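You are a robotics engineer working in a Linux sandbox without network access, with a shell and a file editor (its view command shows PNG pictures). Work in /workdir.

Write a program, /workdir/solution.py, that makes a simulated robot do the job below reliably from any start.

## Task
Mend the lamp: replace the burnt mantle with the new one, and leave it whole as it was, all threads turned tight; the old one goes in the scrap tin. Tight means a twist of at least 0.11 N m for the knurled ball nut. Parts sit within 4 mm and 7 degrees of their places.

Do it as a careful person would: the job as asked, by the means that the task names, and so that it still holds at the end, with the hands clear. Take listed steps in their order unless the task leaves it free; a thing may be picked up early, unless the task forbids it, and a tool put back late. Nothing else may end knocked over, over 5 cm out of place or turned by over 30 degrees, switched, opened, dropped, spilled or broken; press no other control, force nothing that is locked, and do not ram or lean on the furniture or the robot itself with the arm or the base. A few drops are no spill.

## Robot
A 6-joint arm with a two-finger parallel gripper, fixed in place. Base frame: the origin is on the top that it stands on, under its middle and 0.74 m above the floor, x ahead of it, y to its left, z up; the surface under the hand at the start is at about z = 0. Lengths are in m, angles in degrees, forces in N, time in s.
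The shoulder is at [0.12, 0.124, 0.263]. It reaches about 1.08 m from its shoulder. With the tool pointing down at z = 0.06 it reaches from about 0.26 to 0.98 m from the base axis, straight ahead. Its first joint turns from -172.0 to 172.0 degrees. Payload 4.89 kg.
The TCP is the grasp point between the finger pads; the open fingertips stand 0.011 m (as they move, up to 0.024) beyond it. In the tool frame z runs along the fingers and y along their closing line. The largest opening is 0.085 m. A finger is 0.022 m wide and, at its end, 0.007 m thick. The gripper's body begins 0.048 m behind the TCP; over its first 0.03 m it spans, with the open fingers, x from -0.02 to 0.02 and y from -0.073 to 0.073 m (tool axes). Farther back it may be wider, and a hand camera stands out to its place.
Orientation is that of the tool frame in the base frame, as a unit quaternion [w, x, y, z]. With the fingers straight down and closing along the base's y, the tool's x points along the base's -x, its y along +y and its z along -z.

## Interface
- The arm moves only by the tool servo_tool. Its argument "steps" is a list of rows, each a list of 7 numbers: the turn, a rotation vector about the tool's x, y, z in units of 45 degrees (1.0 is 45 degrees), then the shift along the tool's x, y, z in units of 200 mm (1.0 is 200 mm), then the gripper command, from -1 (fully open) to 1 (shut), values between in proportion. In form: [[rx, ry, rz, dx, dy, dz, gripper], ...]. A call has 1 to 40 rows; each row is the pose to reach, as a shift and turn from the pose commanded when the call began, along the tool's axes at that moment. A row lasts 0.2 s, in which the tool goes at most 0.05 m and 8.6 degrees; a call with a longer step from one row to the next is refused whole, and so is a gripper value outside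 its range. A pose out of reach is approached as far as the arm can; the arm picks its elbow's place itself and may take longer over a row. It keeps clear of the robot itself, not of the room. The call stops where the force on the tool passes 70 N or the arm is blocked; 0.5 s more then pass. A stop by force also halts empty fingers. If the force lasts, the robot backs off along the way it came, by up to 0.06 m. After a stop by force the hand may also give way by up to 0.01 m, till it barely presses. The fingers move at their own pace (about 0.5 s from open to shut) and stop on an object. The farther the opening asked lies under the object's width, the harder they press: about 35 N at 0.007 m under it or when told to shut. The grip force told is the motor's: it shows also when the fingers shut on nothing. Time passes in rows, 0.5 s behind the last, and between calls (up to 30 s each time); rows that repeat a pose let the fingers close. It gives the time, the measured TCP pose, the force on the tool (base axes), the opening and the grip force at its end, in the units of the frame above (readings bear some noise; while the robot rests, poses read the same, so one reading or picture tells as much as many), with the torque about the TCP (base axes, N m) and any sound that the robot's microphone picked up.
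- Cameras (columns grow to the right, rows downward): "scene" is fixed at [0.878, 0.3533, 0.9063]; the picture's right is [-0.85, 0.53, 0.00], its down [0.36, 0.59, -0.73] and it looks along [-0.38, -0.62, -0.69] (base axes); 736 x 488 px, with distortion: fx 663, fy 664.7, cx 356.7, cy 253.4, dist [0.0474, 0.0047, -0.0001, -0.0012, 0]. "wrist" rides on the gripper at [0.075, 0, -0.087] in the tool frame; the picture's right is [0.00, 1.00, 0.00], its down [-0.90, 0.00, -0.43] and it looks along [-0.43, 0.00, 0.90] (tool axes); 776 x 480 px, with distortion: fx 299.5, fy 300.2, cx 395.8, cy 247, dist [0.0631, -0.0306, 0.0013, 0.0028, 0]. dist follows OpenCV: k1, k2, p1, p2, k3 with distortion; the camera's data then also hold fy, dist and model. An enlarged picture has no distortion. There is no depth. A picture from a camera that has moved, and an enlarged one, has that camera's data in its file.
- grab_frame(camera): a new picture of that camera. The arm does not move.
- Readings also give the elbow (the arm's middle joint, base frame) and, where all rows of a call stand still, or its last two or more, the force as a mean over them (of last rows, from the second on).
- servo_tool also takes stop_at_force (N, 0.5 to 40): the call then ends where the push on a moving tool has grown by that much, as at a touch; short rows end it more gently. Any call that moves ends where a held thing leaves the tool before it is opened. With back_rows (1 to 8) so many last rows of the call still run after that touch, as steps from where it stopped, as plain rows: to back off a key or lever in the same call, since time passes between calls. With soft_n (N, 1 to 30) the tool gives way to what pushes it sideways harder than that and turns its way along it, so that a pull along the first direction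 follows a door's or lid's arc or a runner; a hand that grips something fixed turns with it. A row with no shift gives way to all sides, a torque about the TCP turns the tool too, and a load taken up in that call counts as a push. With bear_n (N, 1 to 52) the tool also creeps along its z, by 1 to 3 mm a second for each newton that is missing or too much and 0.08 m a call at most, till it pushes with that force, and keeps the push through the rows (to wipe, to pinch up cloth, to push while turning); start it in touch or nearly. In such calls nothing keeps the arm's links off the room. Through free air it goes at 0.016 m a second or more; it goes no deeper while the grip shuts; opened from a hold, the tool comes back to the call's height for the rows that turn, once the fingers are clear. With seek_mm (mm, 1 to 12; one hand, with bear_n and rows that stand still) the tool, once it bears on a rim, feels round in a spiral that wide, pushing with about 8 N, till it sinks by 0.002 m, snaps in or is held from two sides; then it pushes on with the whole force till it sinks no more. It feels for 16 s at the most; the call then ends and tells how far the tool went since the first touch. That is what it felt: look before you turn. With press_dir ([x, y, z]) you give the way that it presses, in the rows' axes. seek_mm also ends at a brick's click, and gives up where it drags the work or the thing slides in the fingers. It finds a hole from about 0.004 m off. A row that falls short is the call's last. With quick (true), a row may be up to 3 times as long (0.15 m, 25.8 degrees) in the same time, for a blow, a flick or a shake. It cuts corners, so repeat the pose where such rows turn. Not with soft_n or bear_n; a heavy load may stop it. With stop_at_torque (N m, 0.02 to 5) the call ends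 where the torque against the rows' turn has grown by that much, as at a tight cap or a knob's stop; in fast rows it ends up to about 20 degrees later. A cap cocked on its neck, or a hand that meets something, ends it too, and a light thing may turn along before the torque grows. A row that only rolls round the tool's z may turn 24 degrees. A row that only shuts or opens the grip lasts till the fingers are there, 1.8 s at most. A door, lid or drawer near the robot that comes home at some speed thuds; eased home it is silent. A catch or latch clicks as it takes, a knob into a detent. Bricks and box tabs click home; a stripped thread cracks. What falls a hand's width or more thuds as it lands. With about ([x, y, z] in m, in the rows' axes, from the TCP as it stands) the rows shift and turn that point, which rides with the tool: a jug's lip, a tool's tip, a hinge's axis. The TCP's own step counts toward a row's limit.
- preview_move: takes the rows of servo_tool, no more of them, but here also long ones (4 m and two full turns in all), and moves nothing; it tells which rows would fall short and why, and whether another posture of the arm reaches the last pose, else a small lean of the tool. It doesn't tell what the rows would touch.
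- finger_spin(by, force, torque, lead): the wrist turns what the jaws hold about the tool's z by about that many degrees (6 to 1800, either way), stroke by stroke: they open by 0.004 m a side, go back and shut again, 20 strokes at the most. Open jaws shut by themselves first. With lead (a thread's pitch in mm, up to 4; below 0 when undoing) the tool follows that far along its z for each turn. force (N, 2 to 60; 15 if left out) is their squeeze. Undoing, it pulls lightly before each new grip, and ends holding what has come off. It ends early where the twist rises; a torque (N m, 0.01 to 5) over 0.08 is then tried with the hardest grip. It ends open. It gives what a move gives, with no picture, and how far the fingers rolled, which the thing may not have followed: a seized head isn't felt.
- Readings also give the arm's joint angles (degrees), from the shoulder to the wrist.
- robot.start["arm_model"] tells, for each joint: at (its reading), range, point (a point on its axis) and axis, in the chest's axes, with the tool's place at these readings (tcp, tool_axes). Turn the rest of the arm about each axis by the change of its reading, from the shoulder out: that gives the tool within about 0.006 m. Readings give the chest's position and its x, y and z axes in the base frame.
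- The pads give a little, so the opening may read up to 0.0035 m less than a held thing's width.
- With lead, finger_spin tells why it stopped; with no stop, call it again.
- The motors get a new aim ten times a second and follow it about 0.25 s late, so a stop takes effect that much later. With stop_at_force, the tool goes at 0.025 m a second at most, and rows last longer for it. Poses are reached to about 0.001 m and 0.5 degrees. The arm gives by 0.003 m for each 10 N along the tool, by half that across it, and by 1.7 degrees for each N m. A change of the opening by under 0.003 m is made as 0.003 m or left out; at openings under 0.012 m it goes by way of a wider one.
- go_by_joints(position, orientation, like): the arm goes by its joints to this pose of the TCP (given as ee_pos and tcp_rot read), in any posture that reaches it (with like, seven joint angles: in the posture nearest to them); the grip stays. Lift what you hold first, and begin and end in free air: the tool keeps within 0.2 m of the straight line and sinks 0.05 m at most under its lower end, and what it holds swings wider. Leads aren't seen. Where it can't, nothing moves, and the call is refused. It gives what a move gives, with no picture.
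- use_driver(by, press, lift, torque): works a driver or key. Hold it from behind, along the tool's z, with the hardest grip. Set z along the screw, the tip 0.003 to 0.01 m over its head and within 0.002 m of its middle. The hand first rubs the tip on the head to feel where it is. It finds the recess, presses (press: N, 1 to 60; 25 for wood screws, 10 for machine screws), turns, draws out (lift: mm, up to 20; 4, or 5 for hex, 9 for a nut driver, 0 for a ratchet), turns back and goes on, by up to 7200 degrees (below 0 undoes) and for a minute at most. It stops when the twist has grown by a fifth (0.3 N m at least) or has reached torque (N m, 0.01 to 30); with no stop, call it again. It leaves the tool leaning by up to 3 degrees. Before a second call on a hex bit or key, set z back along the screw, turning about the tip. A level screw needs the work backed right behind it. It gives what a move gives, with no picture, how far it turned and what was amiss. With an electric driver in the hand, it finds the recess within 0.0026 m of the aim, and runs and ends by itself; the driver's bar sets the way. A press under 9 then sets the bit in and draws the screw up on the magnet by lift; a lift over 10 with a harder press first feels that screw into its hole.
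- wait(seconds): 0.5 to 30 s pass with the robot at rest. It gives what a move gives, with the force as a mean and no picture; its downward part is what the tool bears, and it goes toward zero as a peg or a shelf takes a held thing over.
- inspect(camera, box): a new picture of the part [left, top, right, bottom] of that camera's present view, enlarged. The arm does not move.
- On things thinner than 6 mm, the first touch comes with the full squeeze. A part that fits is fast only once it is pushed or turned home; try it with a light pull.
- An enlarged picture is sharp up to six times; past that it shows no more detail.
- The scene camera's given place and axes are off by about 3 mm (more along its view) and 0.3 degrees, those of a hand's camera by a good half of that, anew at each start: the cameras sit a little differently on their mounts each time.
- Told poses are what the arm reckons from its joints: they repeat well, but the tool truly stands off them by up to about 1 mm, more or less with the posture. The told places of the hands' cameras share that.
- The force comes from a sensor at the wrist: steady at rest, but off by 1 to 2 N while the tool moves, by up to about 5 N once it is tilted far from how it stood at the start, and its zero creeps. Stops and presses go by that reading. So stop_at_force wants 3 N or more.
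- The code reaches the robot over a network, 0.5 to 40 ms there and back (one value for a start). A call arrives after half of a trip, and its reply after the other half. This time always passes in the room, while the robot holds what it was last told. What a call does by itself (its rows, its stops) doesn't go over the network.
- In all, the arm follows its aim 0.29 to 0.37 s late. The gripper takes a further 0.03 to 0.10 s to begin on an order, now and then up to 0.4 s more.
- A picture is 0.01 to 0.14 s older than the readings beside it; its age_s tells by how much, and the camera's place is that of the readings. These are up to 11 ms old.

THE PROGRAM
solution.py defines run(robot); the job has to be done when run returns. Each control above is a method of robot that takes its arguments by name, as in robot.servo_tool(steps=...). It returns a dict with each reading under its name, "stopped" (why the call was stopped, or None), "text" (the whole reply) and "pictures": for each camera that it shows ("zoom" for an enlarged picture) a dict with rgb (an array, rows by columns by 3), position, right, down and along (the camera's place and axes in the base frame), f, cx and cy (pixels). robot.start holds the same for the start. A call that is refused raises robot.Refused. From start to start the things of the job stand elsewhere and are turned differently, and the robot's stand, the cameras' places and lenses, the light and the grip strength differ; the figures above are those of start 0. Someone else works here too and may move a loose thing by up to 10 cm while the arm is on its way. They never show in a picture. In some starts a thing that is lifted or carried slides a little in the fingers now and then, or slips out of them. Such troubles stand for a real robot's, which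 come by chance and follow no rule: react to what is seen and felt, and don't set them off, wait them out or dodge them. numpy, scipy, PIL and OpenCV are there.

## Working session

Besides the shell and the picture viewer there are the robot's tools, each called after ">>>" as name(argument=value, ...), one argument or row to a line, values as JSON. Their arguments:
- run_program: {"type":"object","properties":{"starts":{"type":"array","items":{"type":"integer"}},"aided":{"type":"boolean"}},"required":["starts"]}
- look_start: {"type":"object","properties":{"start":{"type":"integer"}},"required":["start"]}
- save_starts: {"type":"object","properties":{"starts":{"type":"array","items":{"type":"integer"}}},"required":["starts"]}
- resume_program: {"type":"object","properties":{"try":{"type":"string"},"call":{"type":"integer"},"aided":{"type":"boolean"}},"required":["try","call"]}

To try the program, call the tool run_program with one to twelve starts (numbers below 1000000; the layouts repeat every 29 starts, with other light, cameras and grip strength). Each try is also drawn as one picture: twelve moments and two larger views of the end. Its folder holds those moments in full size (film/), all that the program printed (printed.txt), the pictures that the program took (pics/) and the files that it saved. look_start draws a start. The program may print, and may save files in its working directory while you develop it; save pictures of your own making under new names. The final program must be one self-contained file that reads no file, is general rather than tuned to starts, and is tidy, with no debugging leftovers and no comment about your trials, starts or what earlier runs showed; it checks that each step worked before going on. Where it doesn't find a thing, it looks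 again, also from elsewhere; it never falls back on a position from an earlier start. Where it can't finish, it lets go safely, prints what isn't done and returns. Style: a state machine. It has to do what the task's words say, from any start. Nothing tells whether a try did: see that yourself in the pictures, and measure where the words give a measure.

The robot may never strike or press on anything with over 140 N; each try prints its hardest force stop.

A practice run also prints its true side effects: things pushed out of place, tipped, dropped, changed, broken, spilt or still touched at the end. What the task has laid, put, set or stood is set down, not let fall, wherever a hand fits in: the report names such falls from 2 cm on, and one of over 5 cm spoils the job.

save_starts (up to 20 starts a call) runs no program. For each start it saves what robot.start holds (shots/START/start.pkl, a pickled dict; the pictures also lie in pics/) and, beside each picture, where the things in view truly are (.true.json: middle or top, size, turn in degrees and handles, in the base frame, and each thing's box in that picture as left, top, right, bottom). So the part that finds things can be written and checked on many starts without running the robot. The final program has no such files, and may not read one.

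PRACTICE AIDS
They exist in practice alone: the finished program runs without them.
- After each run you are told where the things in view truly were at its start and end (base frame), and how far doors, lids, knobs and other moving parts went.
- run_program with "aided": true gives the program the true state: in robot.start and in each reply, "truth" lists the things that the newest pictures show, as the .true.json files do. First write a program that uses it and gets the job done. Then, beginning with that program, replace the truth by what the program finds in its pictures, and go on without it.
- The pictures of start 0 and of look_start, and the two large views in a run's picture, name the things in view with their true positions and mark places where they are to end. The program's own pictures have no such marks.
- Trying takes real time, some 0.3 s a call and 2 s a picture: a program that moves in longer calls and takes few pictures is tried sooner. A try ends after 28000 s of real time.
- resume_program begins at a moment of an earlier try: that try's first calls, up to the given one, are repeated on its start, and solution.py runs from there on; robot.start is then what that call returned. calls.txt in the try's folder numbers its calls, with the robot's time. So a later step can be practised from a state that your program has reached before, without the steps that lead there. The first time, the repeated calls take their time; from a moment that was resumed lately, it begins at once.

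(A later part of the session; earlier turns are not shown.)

```bash
cd /workdir && cat src/4_table.py src/5_arm.py
```

```text
@dataclass(frozen=True)
class Wall:
    azimuth: float = 0.0
    distance: float = 9.0

    def gap(self, points):
        return self.distance - points @ bearing(self.azimuth)


class Table:
    """What the views show of the table round the lamp: its bare top and what stands on it."""

    CELL = 0.01
    LEVELS = UP * np.arange(0.02, 0.29, 0.03)[:, None]

    def __init__(self, lamp):
        self.lamp = lamp
        self.cells = grid_round(lamp, 0.7, self.CELL)
        self.seen, self.wood, self.top, self.taken = np.zeros((4, *self.cells.shape[:2]), bool)
        self.air = np.zeros((*self.seen.shape, len(self.LEVELS)), bool)

    def add(self, view):
        wood = ndimage.binary_opening(view.colours.wood, np.ones((5, 5)))
        pixels = view.project(self.cells)
        seen = view.sees(pixels)
        self.seen |= seen
        self.wood |= seen & view.pick(wood, pixels)
        self.top |= seen & view.pick(self.top_in(view, wood), pixels)
        self.taken[seen] = ~view.pick(wood, pixels)[seen]
        pixels = view.project(self.cells[..., None, :] + self.LEVELS)
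        self.air |= view.sees(pixels) & view.pick(wood, pixels)

    def top_in(self, view, wood):
        """The wood that joins the lamp's surroundings with no edge between, unlike the floor."""
        shade = cv2.GaussianBlur(np.log(view.colours.light), (0, 0), 1.0)
        plain = wood & (np.hypot(*np.gradient(shade)) < 0.02)
        regions, _ = ndimage.label(ndimage.binary_opening(plain, np.ones((9, 9))))
        pixels = view.project(self.lamp + RING * 0.15)
        votes = np.bincount(view.pick(regions, pixels)[view.sees(pixels)], minlength=1)
        votes[0] = 0
        return np.isin(regions, np.flatnonzero(votes >= 6))

    def wall(self):
        """The wall behind the table: a long and near edge of the wood past which no more wood shows."""
        wood, other = self.cells[self.wood], self.cells[self.seen & ~self.wood]
        best, wall = 0, Wall()
        for azimuth in np.arange(-180, 180, 2.5):
            edge = Wall(azimuth, np.percentile(wood @ bearing(azimuth), 99.7))
            length = min((edge.gap(wood) < 0.03).sum(), (np.abs(edge.gap(other) + 0.025) < 0.025).sum())
            score = (length - 60) / max(edge.gap(self.lamp), 0.1) ** 2
            if score > best and edge.distance > 0.3:
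                best, wall = score, edge
        return wall

    def forbid(self, place):
        self.top &= apart(self.cells, place) > 0.03

    def is_amid(self, place, radius):
        """Whether the table's top shows round this place."""
        ring = np.abs(apart(self.cells, place) - radius) < self.CELL
        return ring.any() and self.top[ring].mean() > 0.4

    def room(self):
        """For each cell, the distance to the table's edge or the nearest thing, of old or of late."""
        top = ndimage.binary_closing(self.top, np.ones((2, 2)))
        return tuple(ndimage.distance_transform_edt(free) * self.CELL for free in (top, top & ~self.taken))

    def clutter(self, known, wall):
        """Points that may lie in tall things other than the known ones (pairs of foot and radius)."""
        covered = self.seen & ~self.wood & (wall.gap(self.cells) > 0)
        for foot, radius in known:
            covered &= apart(self.cells, foot) > radius + 0.04
        covered = ndimage.binary_opening(covered, np.ones((4, 4)))
        near = ndimage.binary_dilation(covered, iterations=2)
        return (self.cells[..., None, :] + self.LEVELS)[near[..., None] & ~self.air]


# ---------------------------------------------------------------- moving

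SHOULDER = np.array([0.06, 0.0, 0.263])
UPPER_ARM, FOREARM = 0.425, 0.392
HAND_BALLS = np.array([(0, 0.015, -0.005, 0.018), (0, -0.015, -0.005, 0.018), (0, 0.04, -0.055, 0.03),
                       (0, -0.04, -0.055, 0.03), (0.08, 0, -0.102, 0.032), (0, 0, -0.11, 0.055),
                       (0, 0, -0.17, 0.045), (0, 0, -0.242, 0.06)])
OVER_ALL = 0.295    # nothing on the table stands higher
LOOK_HEIGHT = 0.31
SURVEY_HEIGHT = 0.46
OWN_STAND = (np.zeros(3), 0.23)     # the robot keeps clear of this by itself


def between(start, end, share):
    """A place on the way from start to end that leads round the shoulder."""
    first, last = angle_of(start - SHOULDER), angle_of(end - SHOULDER)
    span = apart(start, SHOULDER) * (1 - share) + apart(end, SHOULDER) * share
    place = SHOULDER + bearing(first + share * wrap(last - first)) * span
    return at_height(place, start[2] * (1 - share) + end[2] * share)


class Posture:
    """The arm for tool poses at some places: balls round its links, its roll joint, its reach."""

    def __init__(self, places, heading, tilt, wall=Wall()):
        axes, places = tool_axes(heading, tilt), np.atleast_2d(places)
        hand = places[:, None] + HAND_BALLS[:, :3] @ axes.T
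        wrist = hand[:, -1]
        out, span = wrist - SHOULDER, apart(wrist, SHOULDER)
        swing = np.arctan2(out[:, 1], out[:, 0]) - np.arcsin(np.minimum(0.134 / span, 1))
        left = np.column_stack([-np.sin(swing), np.cos(swing), np.zeros_like(swing)])
        back = np.cross(left, axes[:, 2])
        back /= np.linalg.norm(back, axis=1, keepdims=True)
        knuckle = wrist + 0.1 * back
        end = knuckle - 0.127 * left
        stretch = np.linalg.norm(end - SHOULDER, axis=1, keepdims=True)
        along = (end - SHOULDER) / stretch
        run = (UPPER_ARM ** 2 - FOREARM ** 2 + stretch ** 2) / (2 * stretch)
        rise = np.sqrt(np.maximum(UPPER_ARM ** 2 - run ** 2, 0))
        elbow = SHOULDER + run * along + rise * np.cross(along, left)
        links = [knuckle, (knuckle + end) / 2] + [end + (elbow - end) * k / 6 for k in range(6)]
        self.centres = np.concatenate([hand, np.stack(links, axis=1)], axis=1)
        self.radii = np.append(HAND_BALLS[:, 3], [0.06] * 3 + [0.05] * 5)
        self.roll = np.degrees(np.arctan2(np.cross(back, axes[:, 0]) @ axes[:, 2], back @ axes[:, 0]))
        self.wall_gap = (wall.gap(self.centres) - self.radii).min(axis=1)
        self.sound = (span > 0.28) & (stretch[:, 0] < 0.805) & (np.abs(self.roll) < 168) & (self.wall_gap > 0.02)
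        outward = np.maximum(0.29 - span, 0) - np.maximum(stretch[:, 0] - 0.795, 0) * 1.2
        self.relief = (np.cross(left, UP) * outward[:, None]
                       + bearing(wall.azimuth) * np.minimum(self.wall_gap - 0.03, 0)[:, None])


class Hold:
    """Where a part sits in the fingers, in the tool's axes."""

    def __init__(self, part, arm, foot):
        self.part, self.seen = part, False
        self.offset = arm.axes.T @ (foot - arm.place)
        self.offset[1] = -part.grip[1]
        self.axes = arm.axes.T @ facing(arm.heading)

    def outline(self, tcp, tool):
        rings = np.concatenate(self.part.outlines)
        points = np.concatenate([RING[::3] * radius + UP * z for radius, z in rings])
        return tcp + (self.offset + points @ self.axes.T) @ tool.T

    def watch(self, view):
        """Measure the hold in a view, first as it was, then as if the part had slid or swung."""
        outlines = self.part.outlines + ((GLOBE_FOOT,) if self.part is GLOBE else ())
        foot, axes = view.tcp + view.tool @ self.offset, view.tool @ self.axes
        match = fit(view, outlines, foot, axes, 0.0015, (0.001, 0.0003, 0.0003), (0.3, 0.3))
        if match.support < 0.75 or apart(match.place, foot) > 0.0012:
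            pads, matches = view.tcp + view.tool[:, 2] * 0.015, []
            for slide, swing in product((0.0, 0.004, 0.008), (0, -6, 6)):
                swung = turn(view.tool[:, 1] * np.radians(swing))
                matches.append(fit(view, outlines, pads + swung @ (foot - pads) + view.tool[:, 2] * slide,
                                   swung @ axes, 0.003, (0.003, 0.0005, 0.003), (0.5, 3)))
            for match in matches:
                match.support -= 0.8 * np.linalg.norm(match.axes[:, 2] - axes[:, 2])
            match = best_match(view, self.part, matches)
        self.seen = match is not None
        if self.seen:
            self.offset = view.tool.T @ (match.place - view.tcp)
            self.axes = view.tool.T @ match.axes
        if self.part is not GLOBE:
            view.hide(self.outline(view.tcp, view.tool), margin=6)

    @property
    def upright_tilt(self):
        """The hand's tilt at which the part stands upright."""
        return float(np.degrees(np.arctan2(-self.axes[0, 2], -self.axes[2, 2])))


class Arm:
    """The robot's controls in the base frame; the tool's turn is given as heading and tilt."""

    def __init__(self, robot):
        self.robot, self.reading = robot, robot.start
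        self.opening = robot.start["width"]
        self.mount = np.zeros(6)
        self.wall = Wall()
        self.hold = None
        self.bumps = []     # places and headings at which something was in the hand's way

    @property
    def place(self):
        return np.array(self.reading["ee_pos"], float)

    @property
    def axes(self):
        return Rotation.from_quat(np.roll(self.reading["tcp_rot"], -1)).as_matrix()

    @property
    def heading(self):
        return wrap(angle_of(self.axes[:, 1]) - 90.0)

    @property
    def tilt(self):
        return float(np.degrees(np.arcsin(self.axes[:, 2] @ bearing(self.heading))))

    @property
    def roll_joint(self):
        return self.reading["joint angles"][-1]

    @property
    def travel_height(self):
        hang = -(self.axes @ self.hold.offset)[2] if self.hold else 0.0
        return max(OVER_ALL + hang, LOOK_HEIGHT)

    def steps(self, rows):
        jaws = float(np.clip(1 - 2 * self.opening / 0.085, -1, 1))
        return [[*(np.array(row) / [45, 45, 45, 0.2, 0.2, 0.2]).tolist(), jaws] for row in rows]

    def row_to(self, place, heading, tilt):
        spin = Rotation.from_matrix(self.axes.T @ tool_axes(heading, tilt)).as_rotvec(degrees=True)
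        return np.concatenate([spin, self.axes.T @ (place - self.place)])

    def swing_to(self, place, heading, tilt):
        """The change of heading, the short way or the long, that keeps the roll joint in its range."""
        swing = wrap(heading - self.heading)
        return swing + 360 * round((self.roll_joint - swing - Posture(place, heading, tilt).roll[0]) / 360)

    def meets_itself(self, place, heading, tilt):
        """Whether the arm would meet the robot's body in coming down on this pose."""
        rows = np.array([self.row_to(at_height(place, z), heading, tilt) for z in (LOOK_HEIGHT, place[2])])
        swing = self.swing_to(place, heading, tilt)
        if abs(swing) > 90 and swing * rows[0, 2] > 0:
            rows[:, :3] *= 1 - 360 / np.linalg.norm(rows[0, :3])
        return "body" in self.robot.preview_move(steps=self.steps(rows))["text"]

    def eased(self, place, heading, tilt):
        """A near place at the same height that is within reach and keeps the arm off the wall."""
        for _ in range(4):
            place = place + Posture(place, heading, tilt, self.wall).relief[0]
        return place

    def route(self, place, heading, tilt, step, ease):
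        """Poses (x, y, z, heading, tilt) on the way to this one, a row apart."""
        first = np.array([self.heading, self.tilt])
        change = np.array([self.swing_to(place, heading, tilt), tilt - self.tilt])
        poses = np.array([[*between(self.place, place, share), *(first + share * change)]
                          for share in np.linspace(0, 1, 21)])
        for pose in poses[1:-1] if ease else ():
            pose[:3] = self.eased(pose[:3], *pose[3:])
        legs = np.diff(poses, axis=0)
        rows = np.maximum(np.linalg.norm(legs[:, :3], axis=1) / step, np.linalg.norm(legs[:, 3:], axis=1) / 8)
        rows = np.append(0, np.cumsum(rows + 1e-9))
        marks = np.linspace(0, rows[-1], int(np.ceil(rows[-1])) + 1)[1:]
        return np.column_stack([np.interp(marks, rows, values) for values in poses.T])

    def servo(self, rows, **guard):
        """Run rows of a turn and a shift in the tool's axes; tells whether the guard stopped them."""
        self.reading = self.robot.servo_tool(steps=self.steps(rows), **guard)
        stop = self.reading["stopped"]
        if self.hold and not self.grips(self.hold.part):
            raise Setback("it left the fingers")
        if stop and (not guard or "blocked" in stop):
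            raise Setback(f"the arm was stopped: {stop}")
        return bool(stop)

    def rest(self, rows=2):
        self.servo([np.zeros(6)] * rows)

    def move(self, place, heading=None, tilt=None, step=0.04, force=None, ease=False):
        """Go to a pose; with force, stop at a touch and tell whether there was one."""
        poses = self.route(place, self.heading if heading is None else heading,
                           self.tilt if tilt is None else tilt, step, ease)
        most = 20 if np.ptp(poses[:, 3]) > 150 else 39
        for leg in np.array_split(poses, int(np.ceil(len(poses) / most))):
            rows = [self.row_to(pose[:3], *pose[3:]) for pose in leg]
            if self.servo(rows + rows[-1:], **({"stop_at_force": force} if force else {})):
                return True
        if np.linalg.norm(self.place - place) > 0.006:
            raise Setback("the arm fell short of its aim")
        return False

    def rise(self, height=None):
        height = self.travel_height if height is None else height
        if self.place[2] < height - 0.003:
            self.move(at_height(self.place, height), step=0.03)

    def go(self, place, heading, tilt=0.0):
        """Cross to a place over all that stands about, and come down on it feeling the way."""
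        turning = np.hypot(wrap(heading - self.heading), tilt - self.tilt)
        if turning > 10 or apart(place, self.place) > 0.09:
            self.rise()
        level = max(place[2], min(self.place[2], self.travel_height))
        self.move(at_height(place, level), heading, tilt, ease=level > self.travel_height - 0.005)
        if level > place[2] + 0.002 and self.move(place, heading, tilt, step=0.015, force=6):
            self.bumps += [] if self.hold else [(place, heading)]
            raise Setback("something is in the hand's way")
        self.move(place, heading, tilt)

    def roll(self, degrees, sink=0.0, pace=23.0, **guard):
        """Turn about the tool's axis, clockwise from above; tells whether the guard stopped it."""
        count = max(int(np.ceil(abs(degrees) / pace)), 1)
        return self.servo([np.array([0, 0, degrees, 0, 0, sink]) * k / count
                           for k in range(1, count + 1)], **guard)

    def set_jaws(self, opening):
        if opening != self.opening:
            self.opening = opening
            self.rest()

    def grips(self, part):
        return abs(self.reading["width"] - part.width) < 0.0038 and self.reading["grip_force"] > 2

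    def grasp(self, part):
        self.set_jaws(part.squeeze)
        if part.squeeze and self.reading["grip_force"] < 12:
            self.set_jaws(part.squeeze - 0.003)
        if not self.grips(part):
            self.set_jaws(part.opening)
            raise Setback(f"the jaws did not close on the {part.name}")

    def release(self, part):
        self.hold = None
        self.set_jaws(part.opening)

    def feel(self, name, count):
        """The mean of several readings of the force or the torque, at rest."""
        values = []
        for _ in range(count):
            self.rest(1)
            values.append(self.reading[name])
        return np.mean(values, axis=0)

    def aim(self, point, height, heading, tilt=0.0):
        """Go to this height so that the camera sees point past the fingers' load, as far as in reach."""
        roll = Posture(point, heading, tilt).roll[0]
        heading += roll - np.clip(roll, -160, 160)
        above = np.radians(15 + 230 * (self.hold.part.radius if self.hold else 0.0))
        axes = tool_axes(heading, tilt)
        ray, camera = axes @ CAMERA_AXES @ [0, -np.sin(above), np.cos(above)], axes @ CAMERA_PLACE
        place = point - camera - ray * (point[2] - height - camera[2]) / ray[2]
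        high = self.eased(at_height(place, max(height, self.travel_height)), heading, tilt)
        self.go(self.eased(at_height(high, height), heading, tilt), heading, tilt)

    def look(self, points=None):
        """A view from the hand camera: the whole of it, or enlarged on these points and the load."""
        if points is None:
            picture = self.robot.grab_frame(camera="wrist")["pictures"]["wrist"]
        else:
            if self.hold:
                points = np.concatenate([points, self.hold.outline(self.place, self.axes)])
            picture = self.robot.inspect(camera="wrist", box=self.box_round(points))["pictures"]["zoom"]
        view = View(picture, self.place, self.reading["width"], self.mount)
        if self.hold:
            self.hold.watch(view)
        return view

    def box_round(self, points):
        lens = self.robot.start["pictures"]["wrist"]
        whole = np.array(lens["rgb"].shape[1::-1])
        local = ((points - self.place) @ self.axes - CAMERA_PLACE) @ CAMERA_AXES
        pixels = local[:, :2] / local[:, 2:] * lens["f"] + [lens["cx"], lens["cy"]]
        low, high = pixels.min(axis=0) - 12, pixels.max(axis=0) + 12
        size = whole * np.clip(((high - low) / whole).max(), 0.2, 0.9)
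        corner = np.clip((low + high - size) / 2, 0, whole - size)
        return [int(value) for value in (*corner, *(corner + size))]
```

```bash
cd /workdir && cat src/6_job.py
```

```text
# ---------------------------------------------------------------- the job

class Site(Enum):
    TABLE = "set aside"
    TIN = "put in the scrap tin"
    LAMP = "fitted to the lamp"


class State(Enum):
    FIND_LAMP = auto()
    SURVEY = auto()
    LOCATE = auto()
    UNSCREW = auto()
    PICK = auto()
    PARK = auto()
    DISCARD = auto()
    SEAT = auto()
    SCREW = auto()
    NEXT_ORDER = auto()
    RECOVER = auto()
    GIVE_UP = auto()
    WITHDRAW = auto()
    END = auto()


ORDERS = ((NUT, Site.TABLE), (COVER, Site.TABLE), (HOOD, Site.TABLE), (GLOBE, Site.TABLE),
          (BURNT, Site.TIN), (NEW, Site.LAMP),
          (GLOBE, Site.LAMP), (HOOD, Site.LAMP), (COVER, Site.LAMP), (NUT, Site.LAMP))
STATES_PER_ORDER = 30
STROKE = 320.0
TIGHT = 0.16    # N m; leaves a margin over the twist asked for
POKES = [np.zeros(3)] + [bearing(a) * r for r in (1.0, 2.0) for a in (0, 180, 60, 240, 120, 300)]


class Job:
    """The state machine: each State is a method of the same name that returns the next State."""

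    def __init__(self, robot):
        self.robot, self.arm = robot, Arm(robot)
        self.orders = list(ORDERS)
        self.states_left = STATES_PER_ORDER
        self.views = []
        self.table = None
        self.lamp = None        # foot of the lamp's axis
        self.trust = 0.0        # weight of the sightings that gave it; 0 if it is in doubt
        self.peg = None         # from there to the burnt mantle's peg
        self.places = {}        # feet of the things that are off the lamp
        self.turned = dict.fromkeys((COVER, HOOD, GLOBE), 0.0)
        self.homes = {}         # headings at which parts were taken off the lamp
        self.foot = None        # of the present part, as last seen
        self.tight = False

    def run(self):
        state = State.FIND_LAMP
        while state is not State.END:
            self.states_left -= 1
            if self.states_left == 0:
                state = State.GIVE_UP
            try:
                state = getattr(self, state.name.lower())()
            except (Setback, self.robot.Refused) as setback:
                print(f"{state.name}, {self.part.name}: {setback}")
                self.note_loss()
                state = {State.GIVE_UP: State.WITHDRAW, State.WITHDRAW: State.END}.get(state, State.RECOVER)
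        for part, site in self.orders:
            print(f"Not done: the {part.name} is not {site.value}.")
        if not self.orders:
            print("The lamp is mended and the burnt mantle is in the scrap tin.")

    @property
    def part(self):
        return (self.orders or ORDERS[-1:])[0][0]

    @property
    def goal(self):
        return self.orders[0][1]

    # -- states

    def find_lamp(self):
        """Find the lamp roughly, in the first pictures or else in a sweep over the arm's reach."""
        if not self.views:
            start = self.robot.start
            self.views = [View(start["pictures"]["scene"]),
                          View(start["pictures"]["wrist"], start["ee_pos"], start["width"])]
        else:
            azimuth = 45.0 * ((len(self.views) - 1) % 3 - 1)
            self.views.append(self.overview(bearing(azimuth) * 0.65, azimuth))
        places = grid_round(np.zeros(3), 1.0, 0.01)
        scores = sum(lamp_likeness(view, places) for view in self.views)
        if scores.max() < 0.6:
            return State.FIND_LAMP
        self.lamp = peaks(places, scores, 1, 0.1)[0]
        self.map_table()
        return State.SURVEY

    def survey(self):
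        """View the lamp and the table from opposite sides; that also calibrates the camera."""
        arm = self.arm
        arm.mount, sightings = np.zeros(6), []
        first = angle_of(self.lamp) + np.copysign(90, wrap(arm.heading - angle_of(self.lamp)))
        for heading, close in ((first, False), (first, True), (first + 180, True), (first + 180, False)):
            view = self.lamp_view(heading) if close else self.overview(self.lamp + UP * 0.15, heading)
            place = spot(view, CLOSED_LAMP, self.lamp, 0.13, rough=True)
            if place is None or (sightings and apart(place, self.lamp) > 0.012):
                raise Setback("the lamp is not where it seemed to be")
            self.lamp = place
            sightings.append((view, place))
        loose = (0.01, 0.01, 0.004)
        groups = [[(view, fit(view, (rings + [0, part.seat],), place, reach=0.002, shift=loose))
                   for view, place in sightings]
                  for part in (HOOD, COVER, NUT) for rings in part.outlines[:1]]
        arm.mount = calibrate(groups)
        self.lamp = np.mean([spot(view, CLOSED_LAMP, place, 0.01) for view, place in sightings[1:3]], axis=0)
        self.views += [sightings[0][0], sightings[3][0]]
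        self.trust = 1.0
        self.map_table()
        for thing in (NEW, TIN):
            self.places[thing] = self.search(thing)
        self.states_left = STATES_PER_ORDER
        return State.LOCATE

    def locate(self):
        """See where the present part is, and choose what it needs."""
        part = self.part
        if not self.trust:
            self.see_lamp()
        looks = [self.see_on_table, self.see_on_lamp]
        for look in looks if part in self.places else looks[::-1]:
            self.foot = look(part)
            if self.foot is not None:
                break
        else:
            raise Setback("it is nowhere to be seen")
        if look == self.see_on_table:
            self.places[part], self.tight = self.foot, False
            return State.NEXT_ORDER if self.goal is Site.TABLE else State.PICK
        self.places.pop(part, None)
        seated = self.goal is Site.LAMP and abs(self.foot[2] - part.seat) < 0.0025
        if part is not NUT:
            return State.NEXT_ORDER if seated else State.PICK
        if self.goal is Site.LAMP and not self.tight:
            return State.SCREW
        return State.NEXT_ORDER if seated else State.UNSCREW

    def unscrew(self):
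        """Undo the nut stroke by stroke, till it follows a light pull."""
        arm, foot, lead = self.arm, self.foot, PITCH * STROKE / 360
        self.tight = False
        for _ in range(10):
            self.take_nut(foot, STROKE / 2)
            arm.roll(-STROKE, -lead)
            foot = foot + UP * lead
            hold = Hold(NUT, arm, foot)
            if foot[2] > NUT.entry - 2.5 * PITCH and self.comes_free():
                arm.hold = hold
                return State.PARK
        raise Setback("it does not come off")

    def pick(self):
        """Grip the part and lift it clear of what guides it."""
        arm, part, foot = self.arm, self.part, self.foot
        heading = self.stance(part, foot)
        if heading is None:
            raise Setback("the arm has no room to get at it")
        arm.set_jaws(part.opening)
        arm.go(part.grip_place(foot, heading), heading, part.tilt)
        arm.grasp(part)
        arm.hold, start = Hold(part, arm, foot), arm.place
        self.homes.setdefault(part, heading)
        self.note_turn(part, -heading)
        lift = 0.01 if part in self.places else part.entry - part.seat + 0.01
        if arm.move(start + UP * lift, step=0.003, force=8):
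            arm.move(start, step=0.003, force=8)
            self.let_go()
            raise Setback("it sticks")
        arm.rise()
        return {Site.TABLE: State.PARK, Site.TIN: State.DISCARD, Site.LAMP: State.SEAT}[self.goal]

    def park(self):
        """Stand the held part on a free patch of the table."""
        part = self.arm.hold.part
        foot, heading = self.parking_place(part)
        try:
            self.set_down(foot, heading)
        except Setback:
            self.table.forbid(foot)
            raise
        self.places[part] = foot
        view = self.overview(foot, heading)
        self.table.add(view)
        there = spot(view, part, foot, 0.01, rough=True) is not None
        return State.NEXT_ORDER if there and self.goal is Site.TABLE else State.LOCATE

    def discard(self):
        """Stand the burnt mantle in the tin."""
        tin = self.see_on_table(TIN)
        if tin is None:
            raise Setback("the scrap tin is nowhere to be seen")
        self.places[TIN] = tin
        self.set_down(tin + UP * TIN_FLOOR, self.arm.heading)
        self.places[BURNT] = tin
        view = self.table_view(TIN, tin)
        tin = spot(view, TIN, tin, 0.03)
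        if tin is not None:
            patches = grid_round(tin + UP * 0.025, 0.021, 0.003)[..., None, :] + RING[::9] * 0.007
            if view.share("black", patches).max() > 0.9:
                return State.NEXT_ORDER
        return State.LOCATE

    def seat(self):
        """Look at the lamp and the hold, and lower the part to its seat."""
        arm, part = self.arm, self.part
        self.places.pop(part, None)
        view = self.see_lamp()
        if part is NEW and not self.note_peg(view, PEG):
            raise Setback("the bare peg is not to be seen")
        heading, hold = self.lamp_heading(), arm.hold
        lean, aside = abs(hold.upright_tilt - part.tilt), np.linalg.norm(hold.offset[:2])
        if not hold.seen or lean > 6 or (part is NUT and (lean > 4 or aside > 0.0015)):
            raise Setback("it has slid too far in the fingers")
        tilt = 0.0 if part is NUT else hold.upright_tilt
        self.lower_in(self.lamp + (self.peg if part is NEW else 0), heading, tilt)
        if part is NUT:
            return State.SCREW
        self.let_go()
        return State.LOCATE

    def screw(self):
        """Run the nut down stroke by stroke and turn it tight."""
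        arm, lead = self.arm, PITCH * STROKE / 360
        foot = at_height(self.lamp, (arm.place + arm.axes @ arm.hold.offset if arm.hold else self.foot)[2])
        for _ in range(9):
            hold = arm.hold
            if not hold:
                self.take_nut(foot, -STROKE / 2)
            pace = 9.0 if hold or foot[2] < NUT.seat + 2 * PITCH else 18.0
            before = arm.roll_joint
            stopped = arm.roll(STROKE, lead + (0.0005 if hold else 0.0), pace, stop_at_torque=0.07)
            foot[2] = max(foot[2] - PITCH * (arm.roll_joint - before) / 360, NUT.seat)
            if hold and self.comes_free():
                raise Setback("the thread did not take")
            arm.hold = None
            if stopped and foot[2] < NUT.seat + 2.5 * PITCH and self.tighten(foot):
                self.tight = True
                arm.release(NUT)
                arm.rise()
                return State.LOCATE
        raise Setback("it does not come tight")

    def next_order(self):
        part, site = self.orders.pop(0)
        print(f"The {part.name} is {site.value}.")
        self.states_left = STATES_PER_ORDER
        return State.LOCATE if self.orders else State.WITHDRAW

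    def recover(self):
        """Get the hand clear; a part that it still holds is stood on the table to be taken anew."""
        arm, self.trust = self.arm, 0.0
        if not arm.hold:
            arm.set_jaws(max(arm.opening, self.part.opening))
        arm.rise()
        if TIN not in self.places:
            return State.FIND_LAMP
        return State.PARK if arm.hold else State.LOCATE

    def give_up(self):
        if self.arm.hold:
            self.set_down(*self.parking_place(self.arm.hold.part))
        return State.WITHDRAW

    def withdraw(self):
        arm = self.arm
        if arm.hold:
            arm.move(at_height(arm.place, 0.02), step=0.003, force=4)
            self.let_go()
        arm.set_jaws(max(arm.opening, self.part.opening))
        arm.rise(0.38)
        return State.END

    # -- looking

    def map_table(self):
        self.table = Table(self.lamp)
        for view in self.views:
            self.table.add(view)
        self.arm.wall = self.table.wall()

    def overview(self, point, heading):
        self.arm.aim(point, SURVEY_HEIGHT, heading)
        return self.arm.look()

    def lamp_view(self, heading):
        arm = self.arm
        tilt = arm.hold.part.tilt if arm.hold else 0.0
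        level = 0.19 if HOOD not in self.places and not (arm.hold and self.part is HOOD) else 0.14
        arm.aim(self.lamp + UP * level, arm.travel_height, heading, tilt)
        return arm.look(np.concatenate([self.lamp + RING * 0.078 + UP * z for z in (0.1, level)]
                                       + [self.lamp + RING * 0.015 + UP * 0.25]))

    def table_view(self, thing, foot):
        arm, part = self.arm, self.part
        heading = self.stance(part, foot, thing)
        middle = foot + UP * thing.height * 0.7
        if heading is None or thing is GLOBE:
            arm.aim(middle, arm.travel_height, arm.heading if heading is None else heading)
        else:
            arm.aim(middle, thing.height + (0.11 if arm.hold else 0.075), heading, part.tilt)
        return arm.look(middle + RING * (thing.radius + 0.035))

    def sides(self, point):
        return [angle_of(point) + side for side in (90, -90, 10, 150)]

    def search(self, thing):
        """The rough place of the new mantle or the tin, with more views if those at hand don't show it."""
        for heading in self.sides(self.lamp):
            guesses = colour_guesses(self.views, thing, self.lamp, 0.55)
            for guess in guesses:
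                if apart(guess, self.lamp) > 0.07 and self.table.is_amid(guess, thing.radius + 0.04):
                    return guess
            self.views.append(self.overview(self.lamp + bearing(heading) * 0.22, heading + 180))
            self.table.add(self.views[-1])
        raise Setback(f"the {thing.name} is nowhere to be seen")

    def see_on_table(self, thing):
        """The foot of a thing that stands on the table, from close by; None if it is not found."""
        guess = at_height(self.places.get(thing, self.arm.place), 0.0)
        foot = self.see_closely(thing, guess) if thing in self.places else None
        for heading in self.sides(guess):
            if foot is not None:
                break
            view = self.overview(guess, heading)
            self.table.add(view)
            rough = spot(view, thing, guess, 0.2, rough=True)
            if rough is not None and apart(rough, self.lamp) > 0.06:
                foot = self.see_closely(thing, rough)
        return foot

    def see_closely(self, thing, guess):
        for _ in range(3):
            foot = spot(self.table_view(thing, guess), thing, guess, 0.03)
            if foot is None or apart(foot, guess) < 0.018:
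                return foot
            guess = foot
        return None

    def see_lamp(self):
        """A close view of the lamp, which is looked for if it has been moved."""
        arm = self.arm
        for heading in [None] + ([arm.heading] if arm.hold else self.sides(self.lamp)):
            if heading is None or self.note_lamp(self.overview(self.lamp + UP * 0.15, heading), 0.15, 0.01):
                view = self.lamp_view(self.lamp_heading())
                if self.note_lamp(view, 0.025, 0.1 if arm.hold else 1.0) or (arm.hold and heading is not None):
                    return view
        raise Setback("the lamp is nowhere to be seen")

    def note_lamp(self, view, span, weight):
        """Find the lamp within span, and weigh that against earlier sightings unless it has moved."""
        matches = []
        for form in (CLOSED_LAMP, OPEN_LAMP):
            guesses = ring_guesses(view, form, self.lamp, span, 8)
            fits = [fit(view, form.outlines, guess, reach=0.0012) for guess in [self.lamp] + guesses]
            matches += [best_match(view, form, fits[:1], 0.55), best_match(view, form, fits[1:], 0.7)]
        match = max(filter(None, matches), key=lambda match: match.support, default=None)
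        if match:
            self.trust = weight + (self.trust / 2 if apart(match.place, self.lamp) < 0.003 else 0.0)
            self.lamp = self.lamp + (at_height(match.place, 0.0) - self.lamp) * weight / self.trust
        return match is not None

    def note_peg(self, view, thing, z=0.0):
        """Find the peg that is bare or bears this thing; tells whether there is one."""
        feet = self.lamp + RING * PEG_OUT + UP * z
        shares = ndimage.uniform_filter1d(view.share(thing.colour, feet[:, None] + thing.core), 7, mode="wrap")
        guesses = feet.take(np.argmax(shares) + np.arange(-3, 4), axis=0, mode="wrap")
        match = best_match(view, thing, [fit(view, thing.outlines, guess, reach=0.0015) for guess in guesses])
        if match:
            self.peg = at_height(match.place - self.lamp, 0.0)
        return match is not None

    def see_on_lamp(self, part):
        """The foot of a part that is on the lamp, seated or not; None if it is not there."""
        view = self.see_lamp()
        if part is BURNT:
            return self.lamp + self.peg + UP * part.seat if self.note_peg(view, part, part.seat) else None
        if part is NEW:
            matches = [fit(view, part.outlines, self.lamp + self.peg + UP * part.seat, reach=0.002)]
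        else:
            across = 0.0004 if part is NUT else 0.003
            matches = [fit(view, part.outlines, self.lamp + UP * z, reach=0.002, shift=(across, across, 0.003))
                       for z in np.arange(part.seat, part.entry + 0.004, 0.004)]
        match = best_match(view, part, matches)
        return match and match.place

    # -- planning

    def obstacles(self, without):
        """Points on all that stands about, but for these things."""
        things = dict(self.places)
        known = [OWN_STAND, (self.lamp, HOOD.radius), *((foot, thing.radius) for thing, foot in things.items())]
        points = [self.table.clutter(known, self.arm.wall)]
        if OPEN_LAMP not in without:
            points += [self.lamp + RING[::3] * radius + UP * z for radius, z in LAMP_BULK]
            things = {part: self.lamp + UP * part.seat for part in (GLOBE, HOOD, COVER, NUT)} | things
        for thing, foot in things.items():
            if thing not in without:
                points += [foot + RING[::3] * thing.radius + UP * z for z in np.arange(thing.height, 0, -0.03)]
        return cKDTree(np.concatenate(points))

    def arm_room(self, part, feet, heading, obstacles):
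        """The room left round the arm while it grips the part at these feet; -1 if it can't."""
        places = np.atleast_2d(part.grip_place(feet, heading))
        low, high = (Posture(poses, heading, part.tilt, self.arm.wall)
                     for poses in (places, places * [1, 1, 0] + UP * (OVER_ALL + part.grip[2])))
        gaps = (obstacles.query(low.centres, distance_upper_bound=0.14)[0] - low.radii).min(axis=1)
        return np.where(low.sound & high.sound, np.clip(np.minimum(gaps, low.wall_gap), None, 0.07), -1.0)

    def stance(self, part, foot, site=None):
        """The heading at which the arm has room to hold the part at this foot; None if there is none.

        Mantles on the lamp are held from outside; other parts go back the way round that they were.
        """
        arm, on_lamp = self.arm, apart(foot, self.lamp) < 0.04
        wanted, turns = arm.heading, np.arange(-180, 180, 15)
        costs = 0.00005 * np.abs(turns)
        if on_lamp and part in (BURNT, NEW):
            wanted, turns = angle_of(self.lamp - foot), np.arange(-16, 17, 4)
            costs = 0.0005 * np.abs(turns)
        elif part in self.turned and part in self.homes:
            wanted = -self.turned[part] if arm.hold else self.homes[part] + self.turned[part]
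            costs = costs + 0.04 * (turns != 0)
        obstacles = self.obstacles((part, site, OPEN_LAMP if on_lamp else None))
        headings = wanted + turns
        room = np.array([self.arm_room(part, foot, heading, obstacles)[0] for heading in headings])
        bumps = sum(np.abs(wrap(headings - heading)) < 25
                    for place, heading in arm.bumps if apart(place, foot) < 0.06)
        best = [headings[k] for k in np.argsort(costs + 0.03 * bumps - room) if room[k] > -0.04]
        clear = (heading for heading in best
                 if not arm.meets_itself(part.grip_place(foot, heading), heading, part.tilt))
        return next(clear, best[0] if best else None)

    def lamp_heading(self):
        arm, part = self.arm, self.part
        if not arm.hold:
            return arm.heading
        if part is NUT:
            return self.wound_heading(-STROKE / 2)
        heading = self.stance(part, self.lamp + (self.peg if part is NEW else 0) + UP * part.seat)
        if heading is None:
            raise Setback("the arm has no room at the lamp")
        return heading

    def wound_heading(self, roll):
        return Posture(self.lamp + UP * 0.26, 0.0, 0.0).roll[0] - roll

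    def parking_place(self, part):
        """A foot and heading near the lamp with free table round the part and room for the arm."""
        feet = self.table.cells[::2, ::2].reshape(-1, 3)
        ever, of_late = (room[::2, ::2].ravel() - part.radius for room in self.table.room())
        others = {**self.places, CLOSED_LAMP: self.lamp}
        gap = np.min([apart(feet, foot) - thing.radius - part.radius
                      for thing, foot in others.items() if thing is not part], axis=0)
        awkward = (np.maximum(np.abs(apart(feet, [0, 0]) - 0.61) - 0.13, 0)
                   + np.maximum(0.25 - self.arm.wall.gap(feet), 0) / 2)
        merit = (np.minimum(gap, 0.1) + np.minimum(ever, 0.08) + np.minimum(of_late, 0.03)
                 - 0.25 * apart(feet, self.lamp) - awkward)
        merit[(ever < 0.025) | (gap < 0.035)] = -np.inf
        chosen = np.argsort(-merit)[:300]
        obstacles, turns = self.obstacles((part,)), np.arange(-180, 180, 30)
        scores = np.array([merit[chosen] - 0.0001 * abs(by)
                           + 2 * self.arm_room(part, feet[chosen], self.arm.heading + by, obstacles)
                           for by in turns])
        k, n = np.unravel_index(np.argmax(scores), scores.shape)
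        if scores[k, n] < -1:
            raise Setback("there is no free place on the table")
        return feet[chosen[n]], self.arm.heading + turns[k]

    # -- handling

    def note_loss(self):
        """A part that has left the fingers is to be looked for beneath them."""
        arm = self.arm
        if arm.hold and not arm.grips(arm.hold.part):
            part, foot = arm.hold.part, at_height(arm.place + arm.axes @ arm.hold.offset, 0.0)
            self.note_turn(part, arm.heading)
            self.places[part], arm.hold = foot, None
            if apart(foot, self.lamp) < 0.04:
                del self.places[part]

    def note_turn(self, part, degrees):
        if part in self.turned:
            self.turned[part] += degrees

    def let_go(self):
        arm, part = self.arm, self.arm.hold.part
        self.note_turn(part, arm.heading)
        arm.release(part)
        arm.rise(arm.place[2] + 0.07 if arm.place[2] < 0.12 else None)

    def set_down(self, foot, heading):
        """Lower the held part till it stands, and let go of it."""
        arm = self.arm
        tilt = arm.hold.upright_tilt
        place = foot - tool_axes(heading, tilt) @ arm.hold.offset
        arm.go(place + UP * 0.025, heading, tilt)
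        if not arm.move(place - UP * 0.007, step=0.002, force=3):
            raise Setback("nothing bears it there")
        if arm.place[2] > place[2] + 0.013:
            raise Setback("something is in its way there")
        self.let_go()

    def lower_in(self, centre, heading, tilt):
        """Lower the held part over its rod or peg or into its tray, feeling round for the way."""
        arm, part = self.arm, self.arm.hold.part
        seated = at_height(centre, part.seat) - tool_axes(heading, tilt) @ arm.hold.offset
        depth = part.entry - part.seat
        arm.go(seated + UP * (depth + 0.014), heading, tilt)
        for poke in POKES:
            place = seated + facing(heading) @ poke * (0.003 if part is GLOBE else 0.0015)
            arm.move(place + UP * (depth + 0.008), heading, tilt)
            free = arm.feel("contact_force", 2)
            for _ in range(4):
                touched = arm.move(place - UP * 0.004, step=0.001 if part is NUT else 0.0015, force=4)
                gap = arm.place[2] - seated[2]
                if not touched:
                    raise Setback("nothing bears it on the lamp")
                if gap < 0.002 or (part is NUT and gap < depth + 0.002):
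                    return
                if gap > depth - 0.0005:
                    break
                push = (arm.feel("contact_force", 2) - free) * [1, 1, 0]
                place = place + push / max(np.linalg.norm(push), 1.0) * 0.0005
                arm.move(at_height(place, arm.place[2] + 0.0005))
            if gap < 0.4 * depth:
                return
            arm.move(at_height(place, seated[2] + depth + 0.008), step=0.005)
        raise Setback("it does not go down to its seat")

    def take_nut(self, foot, roll):
        """Grip the nut on the lamp anew, with the roll joint wound to this angle."""
        arm, heading = self.arm, self.wound_heading(roll)
        arm.set_jaws(NUT.opening)
        place = NUT.grip_place(foot, heading)
        if apart(arm.place, place) < 0.005:
            arm.roll(roll - arm.roll_joint)
            arm.move(place, heading, 0.0)
        else:
            arm.go(place, heading)
        arm.grasp(NUT)

    def comes_free(self):
        return not self.arm.move(self.arm.place + UP * 0.005, step=0.0006, force=3)

    def tighten(self, foot):
        """Turn the nut on by small steps while bearing down on it; tells whether it came tight."""
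        arm = self.arm
        arm.set_jaws(NUT.opening)
        zero, twists = arm.feel("torque", 4)[2], []
        self.take_nut(foot, 0.0)
        arm.roll(0.0, 0.0015)
        for _ in range(20):
            arm.roll(2.5)
            twists.append(arm.reading["torque"][2] - zero)
            if np.sum(np.array(twists) > TIGHT) == 3 or twists[-1] > 1.6 * TIGHT:
                return True
        return False


def run(robot):
    Job(robot).run()
```

```bash
cd /workdir && cat dbg.py sh.sh pic.py mk.sh; ls runs | tail -30; ls runs/013*
```

```text
# ---- development logging
import time as _t, traceback as _tb, pickle as _pk
_T0=_t.time(); _f=open('log.txt','w'); _truth={}; _N=[0]
np.set_printoptions(precision=1,suppress=True,linewidth=200)
def _log(*a): print(*a,file=_f,flush=True)
def _mm(v): return None if v is None else np.round(np.asarray(v,float)*1e3,1).tolist()
_names={'ball nut':'knurled ball nut','rain cover':'rain cover','hood':'lamp hood','globe':'glass globe','burnt mantle':'burnt mantle','new mantle':'new mantle','lamp':'camp lamp base','scrap tin':'scrap tin'}
def _tr(name):
    t=_truth.get(_names.get(name)); return t and ('T',t.get('centre'),t.get('yaw'),t.get('tilt'),t.get('foot_top_z'))
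class _Robot:
    def __init__(s,r): s.r=r; s.start=r.start; s.Refused=r.Refused
    def __getattr__(s,n):
        def call(**kw):
            _N[0]+=1; o=getattr(s.r,n)(**kw); t=o.get('truth')
            if t:
                for x in (t.get('things',t) if isinstance(t,dict) else t): _truth[x['name']]=x
            if n=='servo_tool':
                ex=[l[:150] for l in o['text'].split('\n') if not l.startswith(('chest','elbow','time_s','ee_pos','tcp_rot','contact_force','torque','width','grip_force','joint','mean force','stops so','hardest'))]
                _log('   #%d'%_N[0],'t',o['time_s'],'n',len(kw['steps']),{k:v for k,v in kw.items() if k!='steps'} or '',_mm(o['ee_pos']),'j6',o['joint angles'][6],'F',o['contact_force'],'Tz',o['torque'][2],'w',o['width'],o['grip_force'],*ex)
            elif n=='preview_move':
                if 'body' in o['text']: _log('  #%d'%_N[0],'preview',o['text'][:120])
            else: _log('  #%d'%_N[0],n,kw,'wall %.0f'%(_t.time()-_T0))
            return o
        return call
def _wrap(cls,name,show):
    f=getattr(cls,name)
    def g(s,*a,**k):
        r=f(s,*a,**k); show(s,r,*a); return r
    setattr(cls,name,g)
def _state(name):
    f=getattr(Job,name)
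    def g(s):
        _log('==',name,s.part.name,'call',_N[0],'t',s.arm.reading['time_s'],'wall %.0f'%(_t.time()-_T0))
        try: return f(s)
        except Exception as e: _log('!! ',repr(e)); raise
    setattr(Job,name,g)
for _s in State:
    if _s is not State.END: _state(_s.name.lower())
_wrap(Job,'survey',lambda s,r:_log(' mount',_mm(s.arm.mount[:3]),np.round(np.degrees(s.arm.mount[3:]),2).tolist(),'lamp',_mm(s.lamp),_tr('lamp'),s.arm.wall,{k.name:_mm(v) for k,v in s.places.items()}))
_wrap(Job,'note_lamp',lambda s,r,*a:_log(' lamp',r,_mm(s.lamp),_tr('lamp')))
_wrap(Job,'note_peg',lambda s,r,*a:_log(' peg',r,_mm(s.peg),None if s.peg is None else '%.1f deg'%angle_of(s.peg)))
_wrap(Job,'see_on_lamp',lambda s,r,p:_log(' on lamp',p.name,_mm(r),_tr(p.name)))
_wrap(Job,'see_on_table',lambda s,r,p:_log(' on table',p.name,_mm(r),_tr(p.name)))
_wrap(Job,'parking_place',lambda s,r,p:_log(' parking',p.name,_mm(r[0]),round(r[1]),'room %.3f'%s.arm_room(p,r[0],r[1],s.obstacles((p,)))[0]))
_wrap(Job,'stance',lambda s,r,p,f,site=None:_log(' stance',p.name,r and round(r),'turned',s.turned.get(p),'room %.3f'%s.arm_room(p,f,r or 0,s.obstacles((p,site,OPEN_LAMP if apart(f,s.lamp)<0.04 else None)))[0]))
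_wrap(Hold,'watch',lambda s,r,v:_log(' hold',s.part.name,s.seen,'off nominal',_mm(facing(angle_of(v.tool[:,1])-90).T@v.tool@s.offset+s.part.grip),'lean',np.round(np.degrees((facing(angle_of(v.tool[:,1])-90).T@v.tool@s.axes)[:2,2]),1).tolist(),'centre',_mm(v.tcp+v.tool@(s.offset+s.axes[:,2]*s.part.height/2)),_tr(s.part.name)))
_bm=best_match
def best_match(view,thing,matches,least=0.6):
    r=_bm(view,thing,matches,least); _log('  match',thing.name,[(round(float(m.support),2),round(float(view.share(thing.colour,m.place+thing.core@m.axes.T)),2)) for m in matches]); return r
_look=Arm.look; _poses=[]
def _lk(s,points=None):
    h=s.hold and (s.hold.part.name,s.hold.offset.copy(),s.hold.axes.copy())
    v=_look(s,points); _poses.append(dict(call=_N[0],tcp=s.place,width=s.reading['width'],mount=s.mount,hold=h,truth=dict(_truth))); _pk.dump(_poses,open('poses.pkl','wb')); return v
Arm.look=_lk
def run(robot):
    try: Job(_Robot(robot)).run()
    except Exception: _log(_tb.format_exc()); print(_tb.format_exc()[-700:])
#!/bin/bash
# sh.sh run 'start regex' nlines [width]
awk -v p="$2" -v n="$3" '$0~p&&!s{s=1} s&&k++<n' runs/$1/log.txt | sed 's/the force on the tool changed by as much as was asked.*/TOUCH/; s/; the commanded pose.*//; s/stop_at_//; s/{.camera.: .wrist.,\?//; s/out of reach, approached as far as the arm can/OOR/' | cut -c1-${4:-200}
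import sys,pickle,glob,os
# pic.py run call... -> file names of the pictures taken at these calls
def pic(run,call):
    P=pickle.load(open(f'/workdir/runs/{run}/poses.pkl','rb')); fs=sorted((f for f in glob.glob(f'/workdir/runs/{run}/pics/*.png') if not os.path.basename(f).startswith('000')),key=lambda f:int(os.path.basename(f).split('_')[0]))
    k=[p['call'] for p in P].index(call); return fs[k],P[k]
if __name__=='__main__':
    for a in sys.argv[1:]:
        r,c=a.split(':'); print(pic(r,int(c))[0].replace('/workdir/',''))
#!/bin/bash
cd /workdir; cat src/[0-9]_*.py > solution.py; [ "$1" = dbg ] && cat dbg.py >> solution.py; python -c "
import ast;ast.parse(open('/workdir/solution.py').read())" && wc -l solution.py
009_start21
009_start25
009_start4
009_start5
009_start6
010_start0
010_start1
010_start12
010_start5
011_start1
012_start0
012_start1
012_start12
012_start14
012_start21
012_start22
012_start4
012_start5
013_start1
013_start10
013_start14
013_start2
013_start22
013_start3
013_start4
013_start5
013_start6
013_start7
013_start8
013_start9
runs/013_start1:
calls.txt
film
film.png
log.txt
pics
poses.pkl
printed.txt
solution.py

runs/013_start10:
calls.txt
film
film.png
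log.txt
pics
poses.pkl
printed.txt
solution.py

runs/013_start14:
calls.txt
film
film.png
log.txt
pics
poses.pkl
printed.txt
solution.py

runs/013_start2:
calls.txt
film
film.png
log.txt
pics
poses.pkl
printed.txt
solution.py

runs/013_start22:
calls.txt
film
film.png
log.txt
pics
poses.pkl
printed.txt
solution.py

runs/013_start3:
calls.txt
film
film.png
log.txt
pics
poses.pkl
printed.txt
solution.py

runs/013_start4:
calls.txt
film
film.png
log.txt
pics
poses.pkl
printed.txt
solution.py

runs/013_start5:
calls.txt
film
film.png
log.txt
pics
poses.pkl
printed.txt
solution.py

runs/013_start6:
calls.txt
film
film.png
log.txt
pics
poses.pkl
printed.txt
solution.py

runs/013_start7:
calls.txt
film
film.png
log.txt
pics
poses.pkl
printed.txt
solution.py

runs/013_start8:
calls.txt
film
film.png
log.txt
pics
poses.pkl
printed.txt
solution.py

runs/013_start9:
calls.txt
film
film.png
log.txt
pics
poses.pkl
printed.txt
solution.py
```

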